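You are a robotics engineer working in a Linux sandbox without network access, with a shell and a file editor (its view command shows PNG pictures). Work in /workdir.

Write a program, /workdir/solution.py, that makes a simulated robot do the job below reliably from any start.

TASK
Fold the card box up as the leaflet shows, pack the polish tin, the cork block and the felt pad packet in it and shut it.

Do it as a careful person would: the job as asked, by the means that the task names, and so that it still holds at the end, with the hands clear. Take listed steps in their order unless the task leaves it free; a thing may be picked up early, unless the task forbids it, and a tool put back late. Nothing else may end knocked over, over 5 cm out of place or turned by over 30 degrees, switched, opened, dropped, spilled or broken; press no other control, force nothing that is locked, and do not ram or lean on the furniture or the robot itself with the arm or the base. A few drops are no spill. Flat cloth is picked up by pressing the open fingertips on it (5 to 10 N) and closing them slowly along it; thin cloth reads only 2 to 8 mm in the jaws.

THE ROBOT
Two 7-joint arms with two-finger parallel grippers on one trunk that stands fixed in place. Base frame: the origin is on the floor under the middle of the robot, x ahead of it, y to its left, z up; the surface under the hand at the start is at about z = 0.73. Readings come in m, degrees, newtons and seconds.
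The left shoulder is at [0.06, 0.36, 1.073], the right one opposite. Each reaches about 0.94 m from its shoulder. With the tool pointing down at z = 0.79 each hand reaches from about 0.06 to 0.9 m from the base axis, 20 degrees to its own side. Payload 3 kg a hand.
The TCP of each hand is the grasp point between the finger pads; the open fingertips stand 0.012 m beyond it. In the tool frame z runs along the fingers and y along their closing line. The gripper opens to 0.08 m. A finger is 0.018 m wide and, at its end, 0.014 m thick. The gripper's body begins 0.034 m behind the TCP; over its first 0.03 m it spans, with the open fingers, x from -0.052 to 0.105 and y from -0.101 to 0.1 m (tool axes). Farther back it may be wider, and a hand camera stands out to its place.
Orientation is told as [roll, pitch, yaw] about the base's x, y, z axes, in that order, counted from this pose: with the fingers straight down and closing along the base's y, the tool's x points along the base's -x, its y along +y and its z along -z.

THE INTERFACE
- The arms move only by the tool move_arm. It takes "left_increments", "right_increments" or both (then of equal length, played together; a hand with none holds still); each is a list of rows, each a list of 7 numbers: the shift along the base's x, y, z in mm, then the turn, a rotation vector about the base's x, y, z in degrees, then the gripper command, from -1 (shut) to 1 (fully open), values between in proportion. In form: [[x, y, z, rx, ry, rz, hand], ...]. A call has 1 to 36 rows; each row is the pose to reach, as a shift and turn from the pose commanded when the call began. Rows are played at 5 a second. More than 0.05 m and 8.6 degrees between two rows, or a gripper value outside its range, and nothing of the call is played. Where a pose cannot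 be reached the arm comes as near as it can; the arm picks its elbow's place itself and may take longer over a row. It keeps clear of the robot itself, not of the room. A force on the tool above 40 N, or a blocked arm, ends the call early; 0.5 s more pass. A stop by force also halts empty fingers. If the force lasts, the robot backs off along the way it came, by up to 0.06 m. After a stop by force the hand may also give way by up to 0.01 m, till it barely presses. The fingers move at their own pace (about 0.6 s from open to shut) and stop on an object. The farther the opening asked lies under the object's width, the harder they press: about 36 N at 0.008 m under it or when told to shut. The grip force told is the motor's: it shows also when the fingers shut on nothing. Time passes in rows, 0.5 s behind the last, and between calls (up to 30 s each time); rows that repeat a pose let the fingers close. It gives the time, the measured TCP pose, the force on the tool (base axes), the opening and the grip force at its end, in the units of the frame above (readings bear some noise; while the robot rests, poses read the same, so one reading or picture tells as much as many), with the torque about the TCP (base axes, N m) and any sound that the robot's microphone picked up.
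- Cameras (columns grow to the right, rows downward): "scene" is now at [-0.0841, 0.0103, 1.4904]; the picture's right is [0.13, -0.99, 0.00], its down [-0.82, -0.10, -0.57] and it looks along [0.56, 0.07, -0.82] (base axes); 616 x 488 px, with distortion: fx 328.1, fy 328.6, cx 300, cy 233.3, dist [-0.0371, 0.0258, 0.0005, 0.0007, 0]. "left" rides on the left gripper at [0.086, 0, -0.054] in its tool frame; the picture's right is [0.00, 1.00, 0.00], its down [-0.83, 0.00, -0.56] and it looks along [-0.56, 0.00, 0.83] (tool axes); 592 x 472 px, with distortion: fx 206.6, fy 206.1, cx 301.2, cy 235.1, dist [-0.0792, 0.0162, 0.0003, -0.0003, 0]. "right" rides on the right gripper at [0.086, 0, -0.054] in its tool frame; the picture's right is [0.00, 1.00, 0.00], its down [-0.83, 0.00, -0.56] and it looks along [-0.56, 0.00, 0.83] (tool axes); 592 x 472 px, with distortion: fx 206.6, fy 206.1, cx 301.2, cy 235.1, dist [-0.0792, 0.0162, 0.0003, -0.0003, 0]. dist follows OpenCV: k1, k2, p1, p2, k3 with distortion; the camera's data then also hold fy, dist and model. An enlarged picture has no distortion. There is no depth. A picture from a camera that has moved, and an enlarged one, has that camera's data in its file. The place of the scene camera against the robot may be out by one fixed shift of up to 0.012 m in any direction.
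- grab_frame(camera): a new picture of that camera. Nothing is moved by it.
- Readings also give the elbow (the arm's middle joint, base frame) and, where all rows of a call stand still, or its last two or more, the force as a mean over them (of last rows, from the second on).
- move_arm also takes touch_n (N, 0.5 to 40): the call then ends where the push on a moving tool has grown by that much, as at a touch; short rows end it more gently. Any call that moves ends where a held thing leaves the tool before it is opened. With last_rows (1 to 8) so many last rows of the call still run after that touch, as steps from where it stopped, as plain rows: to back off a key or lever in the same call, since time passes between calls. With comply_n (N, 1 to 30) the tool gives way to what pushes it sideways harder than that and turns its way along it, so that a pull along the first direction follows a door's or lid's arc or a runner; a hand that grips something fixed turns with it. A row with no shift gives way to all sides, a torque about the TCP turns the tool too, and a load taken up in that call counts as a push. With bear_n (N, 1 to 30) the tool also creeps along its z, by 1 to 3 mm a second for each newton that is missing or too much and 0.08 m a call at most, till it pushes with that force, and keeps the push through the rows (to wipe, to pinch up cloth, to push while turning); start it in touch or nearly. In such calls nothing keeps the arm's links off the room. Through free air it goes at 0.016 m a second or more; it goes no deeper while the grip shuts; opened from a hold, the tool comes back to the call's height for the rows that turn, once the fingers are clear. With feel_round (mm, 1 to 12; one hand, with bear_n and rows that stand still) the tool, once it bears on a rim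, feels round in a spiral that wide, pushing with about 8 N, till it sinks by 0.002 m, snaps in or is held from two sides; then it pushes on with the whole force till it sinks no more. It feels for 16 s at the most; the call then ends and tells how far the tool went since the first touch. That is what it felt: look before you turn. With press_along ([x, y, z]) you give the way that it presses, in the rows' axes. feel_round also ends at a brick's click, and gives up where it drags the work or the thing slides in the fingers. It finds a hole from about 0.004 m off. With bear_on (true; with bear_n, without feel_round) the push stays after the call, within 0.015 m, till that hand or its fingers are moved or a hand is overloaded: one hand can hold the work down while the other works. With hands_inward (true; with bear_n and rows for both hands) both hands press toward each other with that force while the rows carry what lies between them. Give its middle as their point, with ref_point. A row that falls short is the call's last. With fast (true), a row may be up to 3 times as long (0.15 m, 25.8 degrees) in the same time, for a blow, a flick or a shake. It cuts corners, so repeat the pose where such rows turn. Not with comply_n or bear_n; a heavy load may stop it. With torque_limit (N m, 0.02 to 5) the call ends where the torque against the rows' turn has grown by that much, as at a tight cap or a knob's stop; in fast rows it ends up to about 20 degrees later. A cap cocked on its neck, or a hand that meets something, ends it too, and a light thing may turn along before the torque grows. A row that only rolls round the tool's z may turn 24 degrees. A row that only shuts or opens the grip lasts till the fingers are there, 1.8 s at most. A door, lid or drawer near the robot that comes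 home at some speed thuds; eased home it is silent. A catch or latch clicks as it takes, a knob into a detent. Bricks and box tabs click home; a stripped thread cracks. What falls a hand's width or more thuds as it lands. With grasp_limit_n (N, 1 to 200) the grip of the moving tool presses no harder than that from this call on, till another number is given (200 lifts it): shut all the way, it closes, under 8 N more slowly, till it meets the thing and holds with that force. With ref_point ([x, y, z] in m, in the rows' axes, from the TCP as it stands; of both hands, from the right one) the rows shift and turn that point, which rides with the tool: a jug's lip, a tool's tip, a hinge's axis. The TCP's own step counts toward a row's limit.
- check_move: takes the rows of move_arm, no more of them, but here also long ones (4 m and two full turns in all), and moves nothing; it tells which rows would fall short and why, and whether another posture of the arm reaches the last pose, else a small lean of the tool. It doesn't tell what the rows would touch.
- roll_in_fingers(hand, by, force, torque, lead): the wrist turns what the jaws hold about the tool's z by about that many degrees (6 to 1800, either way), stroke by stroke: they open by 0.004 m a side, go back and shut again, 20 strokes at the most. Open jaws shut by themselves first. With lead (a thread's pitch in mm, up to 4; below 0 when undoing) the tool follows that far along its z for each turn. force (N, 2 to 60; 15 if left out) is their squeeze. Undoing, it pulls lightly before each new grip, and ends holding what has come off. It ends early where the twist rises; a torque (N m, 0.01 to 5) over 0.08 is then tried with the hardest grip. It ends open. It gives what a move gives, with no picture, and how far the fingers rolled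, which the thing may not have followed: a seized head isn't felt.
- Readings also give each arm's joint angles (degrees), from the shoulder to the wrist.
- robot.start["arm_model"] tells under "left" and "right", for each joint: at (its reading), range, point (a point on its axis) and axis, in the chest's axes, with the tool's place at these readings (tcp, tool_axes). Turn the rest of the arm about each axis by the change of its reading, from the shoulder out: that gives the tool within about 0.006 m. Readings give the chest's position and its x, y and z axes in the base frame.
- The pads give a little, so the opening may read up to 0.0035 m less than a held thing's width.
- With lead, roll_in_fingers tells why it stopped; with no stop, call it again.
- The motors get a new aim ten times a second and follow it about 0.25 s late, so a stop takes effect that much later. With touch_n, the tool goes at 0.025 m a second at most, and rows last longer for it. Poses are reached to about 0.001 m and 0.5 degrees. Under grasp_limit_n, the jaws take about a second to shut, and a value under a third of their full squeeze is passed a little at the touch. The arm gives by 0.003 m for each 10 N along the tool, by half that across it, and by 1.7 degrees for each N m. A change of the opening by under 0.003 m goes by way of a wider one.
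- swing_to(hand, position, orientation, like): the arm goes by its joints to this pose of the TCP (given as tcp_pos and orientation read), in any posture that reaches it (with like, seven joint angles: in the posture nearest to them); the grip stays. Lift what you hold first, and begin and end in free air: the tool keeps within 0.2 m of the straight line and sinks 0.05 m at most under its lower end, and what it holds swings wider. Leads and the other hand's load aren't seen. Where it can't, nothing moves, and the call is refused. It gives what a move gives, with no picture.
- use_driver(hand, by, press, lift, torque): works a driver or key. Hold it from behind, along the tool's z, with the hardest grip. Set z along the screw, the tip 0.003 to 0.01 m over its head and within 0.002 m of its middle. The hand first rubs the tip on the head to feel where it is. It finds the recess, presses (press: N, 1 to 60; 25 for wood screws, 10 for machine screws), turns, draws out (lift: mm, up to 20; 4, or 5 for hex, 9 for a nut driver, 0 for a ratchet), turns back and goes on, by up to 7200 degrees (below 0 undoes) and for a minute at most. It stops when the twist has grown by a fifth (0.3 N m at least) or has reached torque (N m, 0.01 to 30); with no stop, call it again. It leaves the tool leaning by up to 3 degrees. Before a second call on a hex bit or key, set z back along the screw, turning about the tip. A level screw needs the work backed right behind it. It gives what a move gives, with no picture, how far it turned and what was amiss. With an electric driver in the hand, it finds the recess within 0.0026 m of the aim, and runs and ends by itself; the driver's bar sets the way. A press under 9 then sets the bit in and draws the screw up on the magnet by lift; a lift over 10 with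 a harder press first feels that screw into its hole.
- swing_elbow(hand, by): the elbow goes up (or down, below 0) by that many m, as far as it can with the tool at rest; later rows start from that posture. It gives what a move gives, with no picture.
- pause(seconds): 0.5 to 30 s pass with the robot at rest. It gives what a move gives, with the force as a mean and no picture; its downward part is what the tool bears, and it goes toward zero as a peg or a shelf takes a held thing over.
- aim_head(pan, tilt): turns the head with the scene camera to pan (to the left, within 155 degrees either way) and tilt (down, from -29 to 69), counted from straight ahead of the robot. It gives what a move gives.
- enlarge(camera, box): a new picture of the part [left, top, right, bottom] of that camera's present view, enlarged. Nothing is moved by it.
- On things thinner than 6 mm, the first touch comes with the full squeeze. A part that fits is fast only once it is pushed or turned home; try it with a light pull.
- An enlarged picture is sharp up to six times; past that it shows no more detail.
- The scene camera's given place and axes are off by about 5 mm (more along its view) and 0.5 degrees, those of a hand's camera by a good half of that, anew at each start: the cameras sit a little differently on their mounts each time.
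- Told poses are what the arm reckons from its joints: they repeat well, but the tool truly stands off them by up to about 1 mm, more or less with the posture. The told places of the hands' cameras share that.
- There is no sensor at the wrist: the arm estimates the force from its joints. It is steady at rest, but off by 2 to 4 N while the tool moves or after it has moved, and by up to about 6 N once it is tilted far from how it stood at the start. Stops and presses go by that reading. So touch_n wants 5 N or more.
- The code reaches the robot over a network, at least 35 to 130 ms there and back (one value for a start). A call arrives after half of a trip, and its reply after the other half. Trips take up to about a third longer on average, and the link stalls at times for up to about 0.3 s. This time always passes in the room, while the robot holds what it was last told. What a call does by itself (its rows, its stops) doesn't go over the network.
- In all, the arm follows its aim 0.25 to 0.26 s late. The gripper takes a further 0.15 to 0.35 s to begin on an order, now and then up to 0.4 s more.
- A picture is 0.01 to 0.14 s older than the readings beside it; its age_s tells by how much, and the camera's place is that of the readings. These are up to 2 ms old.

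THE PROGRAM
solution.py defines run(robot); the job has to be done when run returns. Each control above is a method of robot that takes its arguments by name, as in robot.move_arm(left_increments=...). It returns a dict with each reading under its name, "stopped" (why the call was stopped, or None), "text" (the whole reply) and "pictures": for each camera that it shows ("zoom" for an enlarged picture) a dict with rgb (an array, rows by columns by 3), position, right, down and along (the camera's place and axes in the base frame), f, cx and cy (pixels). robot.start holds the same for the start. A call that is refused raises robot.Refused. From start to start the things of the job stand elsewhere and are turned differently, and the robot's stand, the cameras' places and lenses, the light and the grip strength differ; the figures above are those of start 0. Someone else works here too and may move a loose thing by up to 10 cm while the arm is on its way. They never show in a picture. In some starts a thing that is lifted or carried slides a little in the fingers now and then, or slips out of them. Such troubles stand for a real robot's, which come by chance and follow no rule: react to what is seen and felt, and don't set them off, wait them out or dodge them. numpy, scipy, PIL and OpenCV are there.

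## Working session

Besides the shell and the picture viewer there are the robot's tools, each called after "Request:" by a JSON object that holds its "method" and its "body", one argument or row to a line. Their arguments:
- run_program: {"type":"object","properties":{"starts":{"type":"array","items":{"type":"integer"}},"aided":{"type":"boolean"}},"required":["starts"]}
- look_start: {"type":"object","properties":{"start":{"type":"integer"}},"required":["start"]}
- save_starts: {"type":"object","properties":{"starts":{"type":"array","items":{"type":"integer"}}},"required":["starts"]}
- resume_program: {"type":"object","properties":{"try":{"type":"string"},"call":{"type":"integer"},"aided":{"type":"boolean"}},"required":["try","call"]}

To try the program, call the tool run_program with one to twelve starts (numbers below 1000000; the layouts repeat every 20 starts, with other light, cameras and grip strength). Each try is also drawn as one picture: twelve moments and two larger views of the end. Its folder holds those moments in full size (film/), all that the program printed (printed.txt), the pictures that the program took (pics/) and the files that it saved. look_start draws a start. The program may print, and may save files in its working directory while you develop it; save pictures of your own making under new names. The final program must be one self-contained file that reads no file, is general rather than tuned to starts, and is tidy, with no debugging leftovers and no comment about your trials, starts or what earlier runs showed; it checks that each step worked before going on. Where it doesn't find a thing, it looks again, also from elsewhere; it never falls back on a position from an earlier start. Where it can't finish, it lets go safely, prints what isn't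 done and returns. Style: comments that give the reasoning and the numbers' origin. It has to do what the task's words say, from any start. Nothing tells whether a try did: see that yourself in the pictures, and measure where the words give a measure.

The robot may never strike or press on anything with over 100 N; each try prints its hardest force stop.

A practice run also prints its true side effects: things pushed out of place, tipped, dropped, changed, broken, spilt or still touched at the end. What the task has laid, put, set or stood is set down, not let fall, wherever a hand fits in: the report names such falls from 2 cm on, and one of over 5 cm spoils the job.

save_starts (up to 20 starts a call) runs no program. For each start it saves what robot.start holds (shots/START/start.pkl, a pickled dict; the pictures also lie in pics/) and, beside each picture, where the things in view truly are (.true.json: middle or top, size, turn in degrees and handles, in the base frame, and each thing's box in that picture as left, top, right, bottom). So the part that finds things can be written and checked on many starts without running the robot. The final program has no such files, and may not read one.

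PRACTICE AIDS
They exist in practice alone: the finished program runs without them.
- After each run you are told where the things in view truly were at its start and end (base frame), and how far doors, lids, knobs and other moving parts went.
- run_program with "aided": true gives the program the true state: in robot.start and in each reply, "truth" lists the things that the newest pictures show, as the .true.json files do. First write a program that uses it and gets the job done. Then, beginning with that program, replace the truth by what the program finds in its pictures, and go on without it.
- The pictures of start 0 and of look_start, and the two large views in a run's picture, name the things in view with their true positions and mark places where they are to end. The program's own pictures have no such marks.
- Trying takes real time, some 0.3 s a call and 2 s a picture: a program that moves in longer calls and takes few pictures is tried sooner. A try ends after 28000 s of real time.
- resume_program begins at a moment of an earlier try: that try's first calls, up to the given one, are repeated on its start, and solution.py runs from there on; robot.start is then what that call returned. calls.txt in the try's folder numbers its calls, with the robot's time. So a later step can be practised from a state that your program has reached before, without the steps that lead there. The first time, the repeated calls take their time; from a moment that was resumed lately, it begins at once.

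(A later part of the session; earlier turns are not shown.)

```bash
cd /workdir; cat dev/d.sh dev/mk.sh dev/shim.py dev/wrap.py dev/lg.sh tmp/ed.py; ls
```

```text
#!/bin/bash
# d.sh [last stage] [run folder, first stage]: dev build, optionally to resume
cd /workdir
python3 - "$@" <<'P'
import sys,pickle,zlib,base64,glob
a=sys.argv[1:]; out='LAST=%s\n'%(a[0] if a else 99)
if len(a)>1:
    d=glob.glob('runs/'+a[1]+'*')[0]; st=pickle.load(open(f'{d}/state{a[2]}.pkl','rb')); print('resume',d,'call',st['n'])
    out+='RESUME=%r\n'%base64.b64encode(zlib.compress(pickle.dumps((int(a[2]),st))))
open('tmp/opts.py','w').write(out)
P
dev/mk.sh dev/shim.py dev/wrap.py tmp/opts.py
#!/bin/bash
# mk.sh [extra files]: parts + extras -> solution.py
cd /workdir; cat dev/p[0-9].py "$@" > solution.py; python3 -m py_compile solution.py


# ---- dev shim (not in the final program)
import pickle
np.set_printoptions(precision=1,suppress=True,linewidth=200)
SHORT={'right side':'Rs','left side':'Ls','right front ear':'Rfe','left front ear':'Lfe','right back ear':'Rbe','left back ear':'Lbe','front wall':'fw','wall top':'wt','inner wall':'iw','back wall':'bw','lid':'lid','right lid wing':'Rw','left lid wing':'Lw','lid flap':'fl'}
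class Spy:
    def __init__(s,r): s._r=r; s.start=r.start; s.Refused=r.Refused; s.n=0; s.last=r.start; s.seen={}; s.log=open('log.txt','w'); s.k=0
    def __getattr__(s,name):
        def f(**k):
            out=getattr(s._r,name)(**k); s.n+=1
            if name=='grab_frame':
                p=dict(out['pictures'][k['camera']]); p['rgb']=cv2.imencode('.png',p['rgb'])[1]
                pickle.dump(dict(cam=k['camera'],pic=p,truth=out.get('truth'),reply={a:b for a,b in s.last.items() if a!='pictures'},model=s.start.get('arm_model')),open('v%03d.pkl'%s.n,'wb'))
            else: s.last=out
            import inspect
            who='/'.join(x.function for x in inspect.stack(0)[1:8] if x.function not in('call','play','move','go','shift','run','main','<listcomp>','<module>','__init__','<lambda>') and x.filename==__file__)
            new={}
            for t in out.get('truth') or []:
                n=t['name']
                if n=='card box': new['box']='%d,%d,y%d,t%d'%(round(1000*t['centre'][0]),round(1000*t['centre'][1]),t['yaw'],t['tilt'])
                elif n[9:] in SHORT: new[SHORT[n[9:]]]='%d'%round(t['now'])
                elif n in('polish tin','cork block','felt pad packet'): new[n[:4]]='%d,%d,%d,y%d,t%d'%(*[round(1000*x) for x in t['centre']],t['yaw'],t['tilt'])
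            ch=' '.join('%s=%s'%(a,b) for a,b in new.items() if s.seen.get(a,'0')!=b); s.seen.update(new)
            o='%d %s %s'%(s.n,'' if name=='move_arm' else name[:4],'/'.join([w for w in who.split('/') if w not in('act','step','swing','move_thing','make_room','wait','check')][:2]))
            if name!='grab_frame':
                for h in('left','right'):
                    if h+'_increments' in k or k.get('hand')==h or name=='pause': o+=' %s(%.0f,%.0f,%.1f)'%(h[0].upper(),*(np.array(out[h+'_tcp_pos'])*1000-[0,0,730]))
                o+=' F %d,%d,%d|%d,%d,%d'%(*np.round(out['left_ft_force']),*np.round(out['right_ft_force']))
                o+=' '+' '.join(l for l in out['text'].split('\n') if 'heard' in l or 'out of reach' in l)[:160]+(' STOP '+out['stopped'][:150] if out['stopped'] else '')
                o=o.replace('stopped in row','row').replace('the force on the tool','F').split('; the commanded')[0]
                open('joints.txt','a').write('%d %s %s\n'%(s.n,out['left_joint angles'],out['right_joint angles']))
            s.log.write(o+' '+ch+'\n'); s.log.flush(); return out
        return f


import base64,zlib,time as _time
RESUME=None
def _state(job,robot):
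    return dict(box=job.box,things=[t.frame and (t.frame.x,t.frame.y,t.frame.yaw) for t in job.things],leaflet=None if job.leaflet is None else np.float32(job.leaflet),wall=job.wall,bare=job.bare,
        hands=[(h.table_error,h.mount,h.card_colour,h.opening) for h in job.bot.hands],model=robot.start['arm_model'],n=robot.n)
def run(robot):
    robot=Spy(robot); first=0
    if RESUME:
        first,st=pickle.loads(zlib.decompress(base64.b64decode(RESUME))); robot.start=dict(robot.start); robot.start['arm_model']=st['model']; robot.n=st['n']
    job=Job(robot)
    if RESUME:
        job.leaflet,job.wall,job.bare=np.float64(st['leaflet']),st['wall'],st['bare']; job.set_box(Box(Frame(*st['box'][0]),st['box'][1]))
        for t,f in zip(job.things,st['things']): t.frame=Frame(*f)
        for h,x in zip(job.bot.hands,st['hands']): h.table_error,h.mount,h.card_colour,h.opening=x
    look=job.look
    def look2(expected,back):
        b,vs=look(expected,back)
        robot.log.write('   LOOK %.1f,%.1f,y%.1f n%d o%.2f %s\n'%(b.frame.x,b.frame.y,b.frame.yaw,b.support,b.overlap(vs),', '.join('%s %.0f'%(k,b.angles[k]) for k in expected)))
        return b,vs
    job.look=look2
    stages=job.stages()
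    for number,(name,stage) in list(enumerate(stages))[first:LAST]:
        st=_state(job,robot); b=job.box; st['box']=b and ((b.frame.x,b.frame.y,b.frame.yaw,b.frame.mirror),dict(b.angles))
        pickle.dump(st,open('state%d.pkl'%number,'wb'))
        robot.log.write('== %d %s t=%.0f %s\n'%(number,name,robot.last['clock'],[(h.mount,float(round(h.table_error,1))) for h in job.bot.hands] if number==2 else ''))
        try: stage()
        except (GiveUp,Trouble) as reason:
            print('Stopped:',name,reason); job.retreat(); return
    print('done')
LAST=99
#!/bin/bash
# lg.sh run from to : log of stages from..to
sed -n "/^== $2 /,/^== $(( ${3:-$2}+1 )) /p" /workdir/runs/$1/log.txt | grep -v ' grab \| lookout/\| rise/\| let_go' | cut -c1-${4:-200}
def sub(p,*pairs):
    p='/workdir/dev/'+p; s=open(p).read()
    for a,b in zip(pairs[::2],pairs[1::2]):
        if s.count(a)!=1: print('!!! count',s.count(a),a[:70])
        s=s.replace(a,b)
    open(p,'w').write(s)
__pycache__
dev
pics
runs
shots
solution.py
start0
tmp
```

```bash
cd /workdir; cat dev/p2.py dev/p3.py
```

```text
# ---------------------------------------------------------------------------- pictures

class View:
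    """One picture of a hand camera, without the parts that show the robot."""

    def __init__(self, hand, picture=None):
        if picture is None:
            picture = hand.bot.robot.grab_frame(camera=hand.name)['pictures'][hand.name]
        self.hand = hand
        self.rgb = cv2.GaussianBlur(picture['rgb'].astype(np.float32), (0, 0), 0.7)
        self.told_place = 1000 * np.array(picture['position'])
        self.told_axes = np.array([picture['right'], picture['down'], picture['along']]).T
        self.focal = vec(picture['f'], picture.get('fy', picture['f']))
        self.centre = vec(picture['cx'], picture['cy'])
        self.lens = np.array(picture.get('dist', np.zeros(5)), float)
        # Red less blue is about 85 on card and under 25 on the table, paper and robot.
        self.warmth = self.rgb[..., 0] - self.rgb[..., 2]
        self.clear = self.robot_mask() == 0
        red, green, blue = np.moveaxis(self.rgb + 3, -1, 0)
        self.tan = (self.warmth > 0.105 * (red + green + blue)) & (red > green) & (red > 50)

    def camera(self, mount=None):
        mount = self.hand.mount if mount is None else mount
        return self.told_place + self.told_axes @ mount[:3], self.told_axes @ turn(mount[3:])

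    def project(self, points, mount=None):
        """Pixels of base-frame points; what is beside or behind the camera lands far outside."""
        place, axes = self.camera(mount)
        seen = (points - place) @ axes
        flat = seen[..., :2] / np.maximum(seen[..., 2:], 1)
        x, y = flat[..., 0], flat[..., 1]
        square = np.minimum(x * x + y * y, 4.5)    # the picture's corners lie within this
        k1, k2, p1, p2 = self.lens[:4]
        gain = 1 + k1 * square + k2 * square ** 2
        skew = np.stack([2 * p1 * x * y + p2 * (square + 2 * x * x),
                         2 * p2 * x * y + p1 * (square + 2 * y * y)], -1)
        bent = flat * gain[..., None] + np.clip(skew, -0.01, 0.01)
        return np.clip(bent * self.focal + self.centre, -5000, 5000)

    def in_front(self, points):
        way = points - self.told_place
        return way @ self.told_axes[:, 2] > 0.35 * np.linalg.norm(way, axis=-1)

    def sample(self, image, pixels):
        """Values of an image of this view at a table of pixels; 0 outside the picture."""
        return cv2.remap(np.asarray(image, np.float32), np.float32(pixels), None, cv2.INTER_LINEAR)

    def paint(self, mask, points):
        """Fill the outline of a convex body."""
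        if len(points):
            hull = cv2.convexHull(np.int32(np.round(8 * self.project(points))))
            cv2.fillConvexPoly(mask, hull, 1, shift=3)

    def robot_mask(self):
        bot, mask = self.hand.bot, np.zeros(self.warmth.shape, np.uint8)
        place, axes = self.camera()
        position, tool = self.hand.measured()
        for side in (1, -1):
            self.paint(mask, ((FINGER + self.hand.width / 2 * V) * [1, side, 1]) @ tool.T + position)
        mask[int(self.centre[1] + 0.66 * self.focal[1]):] = 1    # the palm begins 34 degrees down
        other = bot.other(self.hand)
        balls = np.vstack([self.hand.arm.balls(self.hand.joints)[:-5], other.arm.balls(other.joints)])
        others = other.points()[::3]
        ring = np.array([[cos(a), sin(a)] for a in range(0, 360, 30)])
        for *middle, radius in np.vstack([balls + [0, 0, 0, 12], np.c_[others, np.full(len(others), 13)]]):
            way = middle - place
            far = np.linalg.norm(way)
            if way @ axes[:, 2] > max(0.35 * far, radius):
                across = np.linalg.svd(way[None])[2][1:]
                self.paint(mask, middle + ring @ across * radius * far / np.sqrt(far ** 2 - radius ** 2))
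        mask[[0, -1]] = mask[:, [0, -1]] = 1
        return cv2.dilate(mask, np.ones((7, 7), np.uint8))

    def tints(self):
        """Log ratios red/blue and red/green, and the brightness, each against the card's."""
        ratio = (self.rgb + 3) / (self.hand.card_colour + 3)
        return np.log(ratio[..., 0] / ratio[..., 2]), np.log(ratio[..., 0] / ratio[..., 1]), ratio.mean(-1)

    def table(self):
        """Pixels of the bare table: grey and about half as bright as the card."""
        red_blue, red_green, brightness = self.tints()
        return (brightness < 0.72) & (abs(red_blue + 0.3) < 0.3) & (abs(red_green + 0.08) < 0.14)

    def paper(self):
        red_blue, red_green, brightness = self.tints()
        return (brightness > 0.8) & (abs(red_blue + 0.4) < 0.2) & (abs(red_green + 0.14) < 0.12)

    def card(self):
        """Pixels of the card's colour, lit or shaded."""
        return self.tan


CELL = 5    # of the map of the table
MAP = np.stack(np.meshgrid(np.arange(150.0, 1050, CELL), np.arange(-850.0, 900, CELL), [TABLE_Z],
                           indexing='ij'), -1)[:, :, 0]


def table_map(views, test, height=0):
    """For each cell the share of the views that see it in which test holds, and if any does."""
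    votes, seen = np.zeros((2, *MAP.shape[:2]), np.float32)
    for view in views:
        pixels = view.project(MAP + height * Z)
        clear = view.sample(view.clear, pixels) > 0.99
        votes += clear * view.sample(test(view), pixels)
        seen += clear
    return votes / np.maximum(seen, 1), seen > 0


# ---------------------------------------------------------------------------- the box

# Sizes of the blank, measured in pictures of it. The card is 3 thick and bends about its middle.
CARD = 3.0
SIDE_U, WALL_V, LID_V, FLAP_V, WING_U = 86.5, 91.6, 139.6, 312.5, 82.0
EAR_V, WALL_HEIGHT = 88.3, 48.0
RIM_V, RIM_Z = -88.0, 53.0    # the top of the rolled front wall
# A crease that is held for 4 s keeps about 58 % of its angle, so it is folded well past its aim.
SET_TIME, KEPT = 4, 0.58


def panels():
    """Name: (parent, point of the crease, its axis, outline when flat); parents come first."""
    def both(*half):
        return list(half) + [(-u, v) for u, v in reversed(half)]

    table = {'base': (None, (0, WALL_V), -U, both((SIDE_U, -WALL_V), (SIDE_U, WALL_V))),
             'front wall': ('base', (0, -WALL_V), -U, both((88, -WALL_V), (88, -139.7))),
             'wall top': ('front wall', (0, -139.7), -U, both((86, -139.7), (86, -146.5))),
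             'inner wall': ('wall top', (0, -146.5), -U, both((84, -146.5), (81, -192.5))),
             'back wall': (None, (0, WALL_V), U, both((87, WALL_V), (87, LID_V))),
             'lid': ('back wall', (0, LID_V), U, both((WING_U, LID_V), (WING_U, FLAP_V))),
             'flap': ('lid', (0, FLAP_V), U, both((77, FLAP_V), (65.5, 352)))}
    for s, name in ((1, 'far'), (-1, 'near')):
        for part, parent, crease, axis, outline in (
                ('side', 'base', (SIDE_U, 0), -s * V,
                 [(SIDE_U, -EAR_V), (135, -EAR_V), (135, EAR_V), (SIDE_U, EAR_V)]),
                ('front ear', name + ' side', (0, -EAR_V), -U,
                 [(89.5, -EAR_V), (89.5, -148.5), (122, -148.5), (132.5, -128), (132.5, -EAR_V)]),
                ('back ear', name + ' side', (0, EAR_V), U,
                 [(89.5, EAR_V), (89.5, 142.5), (122, 142.5), (132.5, 123), (132.5, EAR_V)]),
                ('wing', 'lid', (WING_U, 0), -s * V,
                 [(WING_U, 145), (90, 146.5), (98.5, 152), (106.5, 161), (114.5, 173.5), (122, 189),
                  (122, 290), (WING_U, 304)]),
                ('tab', 'inner wall', (0, -192.5), -U,
                 [(31, -192.5), (31, -195.5), (64, -195.5), (64, -192.5)])):
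            table[f'{name} {part}'] = (parent, (s * crease[0], crease[1]), axis,
                                       [(s * u, v) for u, v in outline])
    return {name: (parent, vec(*crease, CARD / 2), axis, np.c_[outline, np.zeros(len(outline))])
            for name, (parent, crease, axis, outline) in table.items()}


PANELS = panels()


def rim_samples(spacing=5):
    """Points round every panel, away from its corners: panel number, place, direction."""
    rows = []
    for number, (_, _, _, outline) in enumerate(PANELS.values()):
        for one, other in zip(outline, np.roll(outline, -1, 0)):
            length = np.linalg.norm(other - one)
            count = int((length - 4) / spacing)
            for along in length / 2 + spacing * (np.arange(count) - (count - 1) / 2):
                rows.append((number, one + (other - one) * along / length, (other - one) / length))
    return [np.array(column) for column in zip(*rows)]


RIM_PANEL, RIM_POINT, RIM_WAY = rim_samples()


class Box:
    """Where the box is and how far each panel is folded.

    The base and the back wall both count from the table: either may rise about their crease.
    """

    def __init__(self, frame, angles=None):
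        self.frame, self.angles = frame, dict.fromkeys(PANELS, 0.0) | (angles or {})

    def changed(self, angles):
        return Box(self.frame, self.angles | angles)

    def placings(self):
        """For each panel the rotation and shift from the flat blank to the base frame."""
        placed = {None: (self.frame.axes, self.frame.origin)}
        for name, (parent, crease, axis, _) in PANELS.items():
            rotation, shift = placed[parent]
            fold = turn(axis * self.angles[name])
            placed[name] = (rotation @ fold, rotation @ (crease - fold @ crease) + shift)
        return [np.array(column) for column in zip(*[placed[name] for name in PANELS])]

    def place(self, panel, points):
        rotations, shifts = self.placings()
        return np.einsum('nij,nj->ni', rotations[panel], points) + shifts[panel]

    def points(self):
        """Points all over the panels."""
        clouds = []
        for (_, _, _, outline), rotation, shift in zip(PANELS.values(), *self.placings()):
            low, high = outline.min(0), outline.max(0)
            clouds.append(skin((low[0], high[0]), (low[1], high[1]), (0, CARD)) @ rotation.T + shift)
        return np.vstack(clouds)

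    def drawing(self, view):
        """For each pixel the number, from 1, of the highest panel that it shows."""
        faces = []
        for (_, _, _, outline), rotation, shift in zip(PANELS.values(), *self.placings()):
            # Edges bend in the wide lens, so they are drawn in pieces.
            rim = np.linspace(outline, np.roll(outline, -1, 0), 6, axis=1).reshape(-1, 3)
            faces.append((rim + vec(0, CARD / 2, CARD)[:, None, None] * Z) @ rotation.T + shift)
        numbers = np.zeros(view.clear.shape, np.uint8)
        for number in sorted(range(len(faces)), key=lambda one: faces[one][..., 2].mean()):
            for pixels in view.project(faces[number]):
                cv2.fillPoly(numbers, [np.int32(np.round(8 * pixels))], number + 1, shift=3)
        return numbers

    def silhouette(self, view):
        return np.uint8(self.drawing(view) > 0)

    def edges(self, view, reach):
        """Find the card's outline within reach mm of where this model has it.

        Returns panel number and place of each sample, its normal in the picture and the pixel found.
        """
        mask = self.silhouette(view)
        under, over, ahead = [view.project(self.place(RIM_PANEL, RIM_POINT + shift))
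                              for shift in (0, CARD * Z, RIM_WAY)]
        way = ahead - under
        scale = np.linalg.norm(way, axis=1, keepdims=True) + 1e-6
        normal = way[:, ::-1] * [1, -1] / scale
        probe = view.sample(mask, (under + over)[:, None] / 2 + normal[:, None] * vec(-4, 4)[:, None])
        normal *= np.where(probe[:, 1:] > probe[:, :1], -1, 1)
        top = ((over - under) * normal).sum(1) > 0    # which face's rim is the outer one
        pixel = np.where(top[:, None], over, under)
        across = pixel[:, None] + normal[:, None] * vec(-4, -2, 2, 4)[:, None]
        keep = (np.all(view.sample(mask, across).round() == [1, 1, 0, 0], 1)
                & np.all(view.sample(view.clear, across) > 0.99, 1) & (scale[:, 0] > 0.2))
        panel, point = RIM_PANEL[keep], (RIM_POINT + top[:, None] * CARD * Z)[keep]
        pixel, normal = pixel[keep], normal[keep]
        if not len(panel):
            return panel, point, normal, pixel
        depth = np.linalg.norm(self.place(panel, point) - view.told_place, axis=1)
        span = np.clip(reach * view.focal[0] / depth, 2, 30)
        steps = np.arange(-33, 33.1, 0.5)
        line = pixel[:, None] + normal[:, None] * steps[:, None]
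        along = normal[:, None, ::-1] * [1, -1]
        profile = np.mean([view.sample(view.warmth, line + k * along) for k in (-1, 0, 1)], 0)
        drop = (profile[:, :-4] - profile[:, 4:]) * (view.sample(view.clear, line)[:, 2:-2] > 0.99)
        steps, rows = steps[2:-2], np.arange(len(panel))
        # A crease or a shadow is a step too, but only the outline has no card behind it.
        bare = view.sample(view.card(), line + 3 * normal[:, None])[:, 2:-2] < 0.5
        best = np.argmax(drop * bare * (abs(steps) <= span[:, None]), 1).clip(3, len(steps) - 4)
        near = best[:, None] + np.arange(-3, 4)
        weight = np.maximum(drop[rows[:, None], near] - 0.5 * drop[rows, best, None], 0) + 1e-6
        offset = (weight * steps[near]).sum(1) / weight.sum(1)
        good = (drop[rows, best] > 12) & bare[rows, best] & (abs(offset) <= span)
        return panel[good], point[good], normal[good], (pixel + normal * offset[:, None])[good]

    def fitted(self, views, names=(), reaches=(14, 8, 4, 2.5), calibrate=False):
        """This box moved, and the named panels turned, so that its outline fits the views.

        With calibrate, the cameras' places on the hands are fitted as well.
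        """
        hands = [hand for hand in views[0].hand.bot.hands if calibrate]
        # How far each unknown may be off: the cameras by about 3 mm and 0.3 degrees.
        spread = np.r_[20, 20, 5, np.full(len(names), 6), np.tile([3, 3, 3, 0.3, 0.3, 0.3], len(hands))]
        unknown = np.zeros(len(spread))

        def model(x):
            turned = {name: self.angles[name] + change for name, change in zip(names, x[3:])}
            return Box(self.frame.moved(*x[:3]), self.angles | turned)

        def mounts(x):
            return dict(zip(hands, x[3 + len(names):].reshape(-1, 6)))

        def misses(x, found):
            box = model(x)
            return np.concatenate([
                ((view.project(box.place(panel, point), mounts(x).get(view.hand)) - pixel) * normal).sum(1)
                for view, (panel, point, normal, pixel) in zip(views, found)])

        for reach in reaches:
            found = [model(unknown).edges(view, reach) for view in views]
            for _ in range(3):
                miss = misses(unknown, found)
                slope = np.array([misses(unknown + 0.01 * step, found) - miss
                                  for step in np.eye(len(unknown))]).T / 0.01
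                weight = 1 / (1 + (miss / max(0.6, reach / 4)) ** 2)
                normal = slope.T * weight @ slope + np.diag(spread ** -2.0)
                unknown -= np.linalg.solve(normal, slope.T * weight @ miss + unknown / spread ** 2)
            for hand, mount in mounts(unknown).items():
                hand.mount = mount.copy()
        box = model(unknown)
        box.support = int((abs(misses(unknown, found)) < 1).sum())    # samples that agree
        return box

    def overlap(self, views):
        """The share of this model's pixels that show card, or something in the box."""
        return np.concatenate([(view.card() | packet_colour(view) | tin_colour(view))
                               [view.clear & (self.drawing(view) > 0)] for view in views]).mean()

    def mismatch(self, views):
        """The number of pixels that speak against this model.

        Those in which card is where it has none, or the reverse, and those that are not of
        their panel's shade: an upright panel is about a quarter darker than a level one.
        """
        count = 0
        for view in views:
            numbers, card = self.drawing(view), view.card()
            count += ((numbers > 0) != card)[view.clear].sum()
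            both = (numbers > 0) & card & view.clear
            numbers, shade = numbers[both], np.log(view.rgb[both, 1] + 3)
            usual = np.bincount(numbers, shade) / np.maximum(1, np.bincount(numbers))
            count += np.minimum(1, ((shade - usual[numbers]) / 0.25) ** 2).sum()
        return count


def find_box(views, angles=None, mirrors=(1, -1)):
    """The box, flat or folded by angles, or None.

    Its shape is tried in every direction on maps of the card's colour, one for each 20 of height.
    """
    points = Box(ROOM, angles).points() - ROOM.origin
    levels, half = 20 * np.round(points[:, 2] / 20), 76    # cells: the blank reaches 360 from its middle
    maps = {}
    for level in set(levels):
        card, seen = table_map(views, View.card, level)
        maps[level] = cv2.copyMakeBorder(np.float32((2 * card - 1) * seen), *[half] * 4, cv2.BORDER_CONSTANT)
    bins, best = CELL * np.arange(-half - 0.5, half + 1), (-np.inf,)
    for mirror in mirrors:
        for yaw in range(-90, 90, 3):
            turned, score = points @ Frame(0, 0, yaw, mirror).axes.T, 0
            for level, evidence in maps.items():
                shape = np.histogram2d(*turned[levels == level, :2].T, [bins, bins])[0]
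                score += cv2.matchTemplate(evidence, np.float32(shape / len(points)), cv2.TM_CCORR)
            best = max(best, (score.max(), *MAP.reshape(-1, 3)[score.argmax(), :2], yaw, mirror))
    return Box(Frame(*best[1:]), angles).fitted(views) if best[0] > 0.6 else None


# ---------------------------------------------------------------------------- things and room

class Thing:
    """One of the things to pack, lying flat; yaw is that of its long side."""

    def __init__(self, name, size, colour, spot):
        self.name, self.size, self.colour = name, vec(*size), colour
        self.spot = vec(*spot)    # its u, v in the box
        self.round = size[0] == size[1]
        self.radius = size[0] / 2 if self.round else np.hypot(*size[:2]) / 2
        self.frame = None

    def corners(self, frame):
        """Of what shows its colour; the side of the tin mirrors the dark table."""
        if self.round:
            points = [(cos(a) / 2, sin(a) / 2, z) for a in range(0, 360, 20) for z in (0.8, 1)]
        else:
            points = [(x, y, z) for x in (-0.5, 0.5) for y in (-0.5, 0.5) for z in (0, 1)]
        return frame.to_base(points * self.size)

    def points(self, frame=None):
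        points = skin(*zip(self.size * [-0.5, -0.5, 0], self.size * [0.5, 0.5, 1]), 5)
        if self.round:
            points[:, :2] /= np.maximum(1, np.linalg.norm(points[:, :2], axis=1) / self.radius)[:, None]
        return (frame or self.frame).to_base(points)

    def find(self, views, known, near=None):
        """Look for a patch of the right colour and size that has only table or card round it.

        known are the points of other bodies, which are left out of the pictures.
        """
        rows, columns = np.mgrid[-13:14, -13:14]
        away = CELL * np.hypot(rows, columns)
        disc, ring = [np.float32(part / part.sum()) for part in (away < 22, abs(away - 56) < 8)]
        # Near a known place, or anywhere within the arms' reach.
        middle, radius = (vec(350, 0), 730) if near is None else (near[:2], 150)
        within, found = np.linalg.norm(MAP[..., :2] - middle, axis=2) < radius, []
        for view in views:
            taken = np.zeros(view.clear.shape, np.uint8)
            for points in known:
                view.paint(taken, points[view.in_front(points)])
            pixels, own = view.project(MAP + 15 * Z), self.colour(view) & (taken == 0)
            foreign = (~(view.table() | view.card()) | own) & (taken == 0)
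            inside, outside, seen = [cv2.filter2D(view.sample(image & view.clear, pixels), -1, kernel)
                                     for image, kernel in ((own, disc), (foreign, ring), (True, ring))]
            score = (inside - 1.5 * outside / (seen + 1e-3)) * (seen > 0.5) * within
            for _ in range(3):
                if score.max() < 0.55:
                    break
                guess = MAP.reshape(-1, 3)[score.argmax()]
                cover, frame = self.fit(view, own, guess)
                if cover > 0.3:    # of two good views the nearer one is the better
                    far = np.linalg.norm(guess - view.told_place)
                    found.append((score.max() + cover - far / 1000, frame))
                score[np.linalg.norm(MAP - guess, axis=2) < 60] = 0
        if found:
            best = max(found, key=lambda one: one[0])[1]
            self.frame = Frame(best.x, best.y, 0 if self.round else (best.yaw + 90) % 180 - 90)
        return bool(found)

    def fit(self, view, own, guess):
        """Shift and turn the thing until its outline covers the pixels of its own colour best."""
        gain = (2.0 * own - 1) * view.clear

        def cover(pose):
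            mask = np.zeros(gain.shape, np.uint8)
            view.paint(mask, self.corners(Frame(*pose)))
            return gain[mask > 0].mean() if mask.any() else -1

        pose = max((vec(*guess[:2], yaw) for yaw in range(-90, 90, 15)), key=cover)
        for step in (6, 6, 3, 3, 1.5, 1.5):
            for way in np.eye(3)[:2 if self.round else 3]:
                # The best fit is a plateau where the patch is a little small: take its middle.
                tries = pose + step * np.arange(-2, 3)[:, None] * way
                covers = np.array([cover(one) for one in tries])
                pose = tries[covers > covers.max() - 0.015].mean(0)
        return cover(pose), Frame(*pose)


def closed(mask, size=7):
    """Fill in print and highlights."""
    return cv2.morphologyEx(np.uint8(mask), cv2.MORPH_CLOSE, np.ones((size, size), np.uint8)) > 0


# Each threshold lies about halfway between the thing's tint and that of the table or the card.
def cork_colour(view):
    red_blue, red_green, brightness = view.tints()
    return closed((red_blue + 2 * red_green > 0.17) & (brightness > 0.12), 3)


def glossy_colours(view):
    """The pixels of the blue packet and of the green tin. White print and glare go with the nearer."""
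    red_blue, red_green, brightness = view.tints()
    green_blue, lit = red_blue - red_green, view.clear & (brightness > 0.15)
    seeds = [cv2.morphologyEx(np.uint8(seed & lit), cv2.MORPH_OPEN, np.ones((2, 2), np.uint8)) for seed in
             ((red_blue < -0.7) & (green_blue < -0.42), (red_green < -0.3) & (green_blue > -0.3))]
    blue, green = [cv2.distanceTransform(1 - seed, cv2.DIST_L2, 3) for seed in seeds]
    white = (red_blue < -0.25) & (brightness > 0.6) & (np.minimum(blue, green) < 45)
    return closed((blue == 0) | white & (blue < green)), closed((green == 0) | white & (green < blue))


def packet_colour(view):
    return glossy_colours(view)[0]


def tin_colour(view):
    return glossy_colours(view)[1]


def learn_colours(views, box):
    """Note the card's colour in each camera, from pixels that are not overexposed."""
    for hand in {view.hand for view in views}:
        pixels = np.vstack([view.rgb[(cv2.erode(box.silhouette(view), np.ones((7, 7))) > 0) & view.clear]
                            for view in views if view.hand is hand])
        sound = pixels[pixels[:, 0] <= max(245, np.percentile(pixels[:, 0], 15))]
        tint = np.median(sound / sound[:, 2:], axis=0)
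        hand.card_colour = np.float32(tint * np.median(pixels[:, 2]))


def find_leaflet(views):
    """Points on the leaflet, a tent 420 wide, 265 high and 193 deep that stands behind the work."""
    paper, _ = table_map(views, lambda view: closed(view.paper(), 25))
    paper[abs(MAP[..., 1]) > 550] = 0    # farther out it would be out of the arms' way
    count, labels, stats, _ = cv2.connectedComponentsWithStats(np.uint8(paper > 0.6))
    if count < 2 or stats[1:, cv2.CC_STAT_AREA].max() * CELL ** 2 < 10000:
        return None
    cells = MAP[labels == 1 + stats[1:, cv2.CC_STAT_AREA].argmax()]

    # Only its foot is mapped truly: the near border along which most cells lie.
    def foot(yaw):
        local = Frame(yaw=yaw).from_base(cells)
        return local[local[:, 0] < np.percentile(local[:, 0], 0.5) + 2 * CELL]

    yaw = max(range(-50, 51), key=lambda angle: len(foot(angle)))
    edge = foot(yaw)
    missing = max(420 - np.ptp(edge[:, 1]), 10)    # an end that is hidden may be either
    along = np.arange(edge[:, 1].min() - missing, edge[:, 1].max() + missing, 8)
    depth = np.r_[np.arange(0, 135, 3.0), np.arange(135, 193, 2.0)]
    height = np.interp(depth, [0, 135, 193], [0, 265, 0])
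    points = [(edge[:, 0].min() - CELL / 2 + u, v, z) for u, z in zip(depth, height) for v in along]
    return Frame(yaw=yaw).to_base(points)


def find_wall(views):
    """The y of the wall to the left: where the table's brightness steps up all along."""
    brightness, seen = table_map(views, lambda view: np.log(view.tints()[2]))
    band, ys = abs(MAP[:, 0, 0] - 600) < 130, MAP[0, :, 1]
    steps = (brightness[band, 4:] - brightness[band, :-4]) * seen[band, 4:] * seen[band, :-4]
    steps = np.percentile(steps, 30, axis=0) * (ys[2:-2] > 480)
    return ys[2:-2][steps.argmax()] if steps.max() > 0.1 else ys[-1]
```

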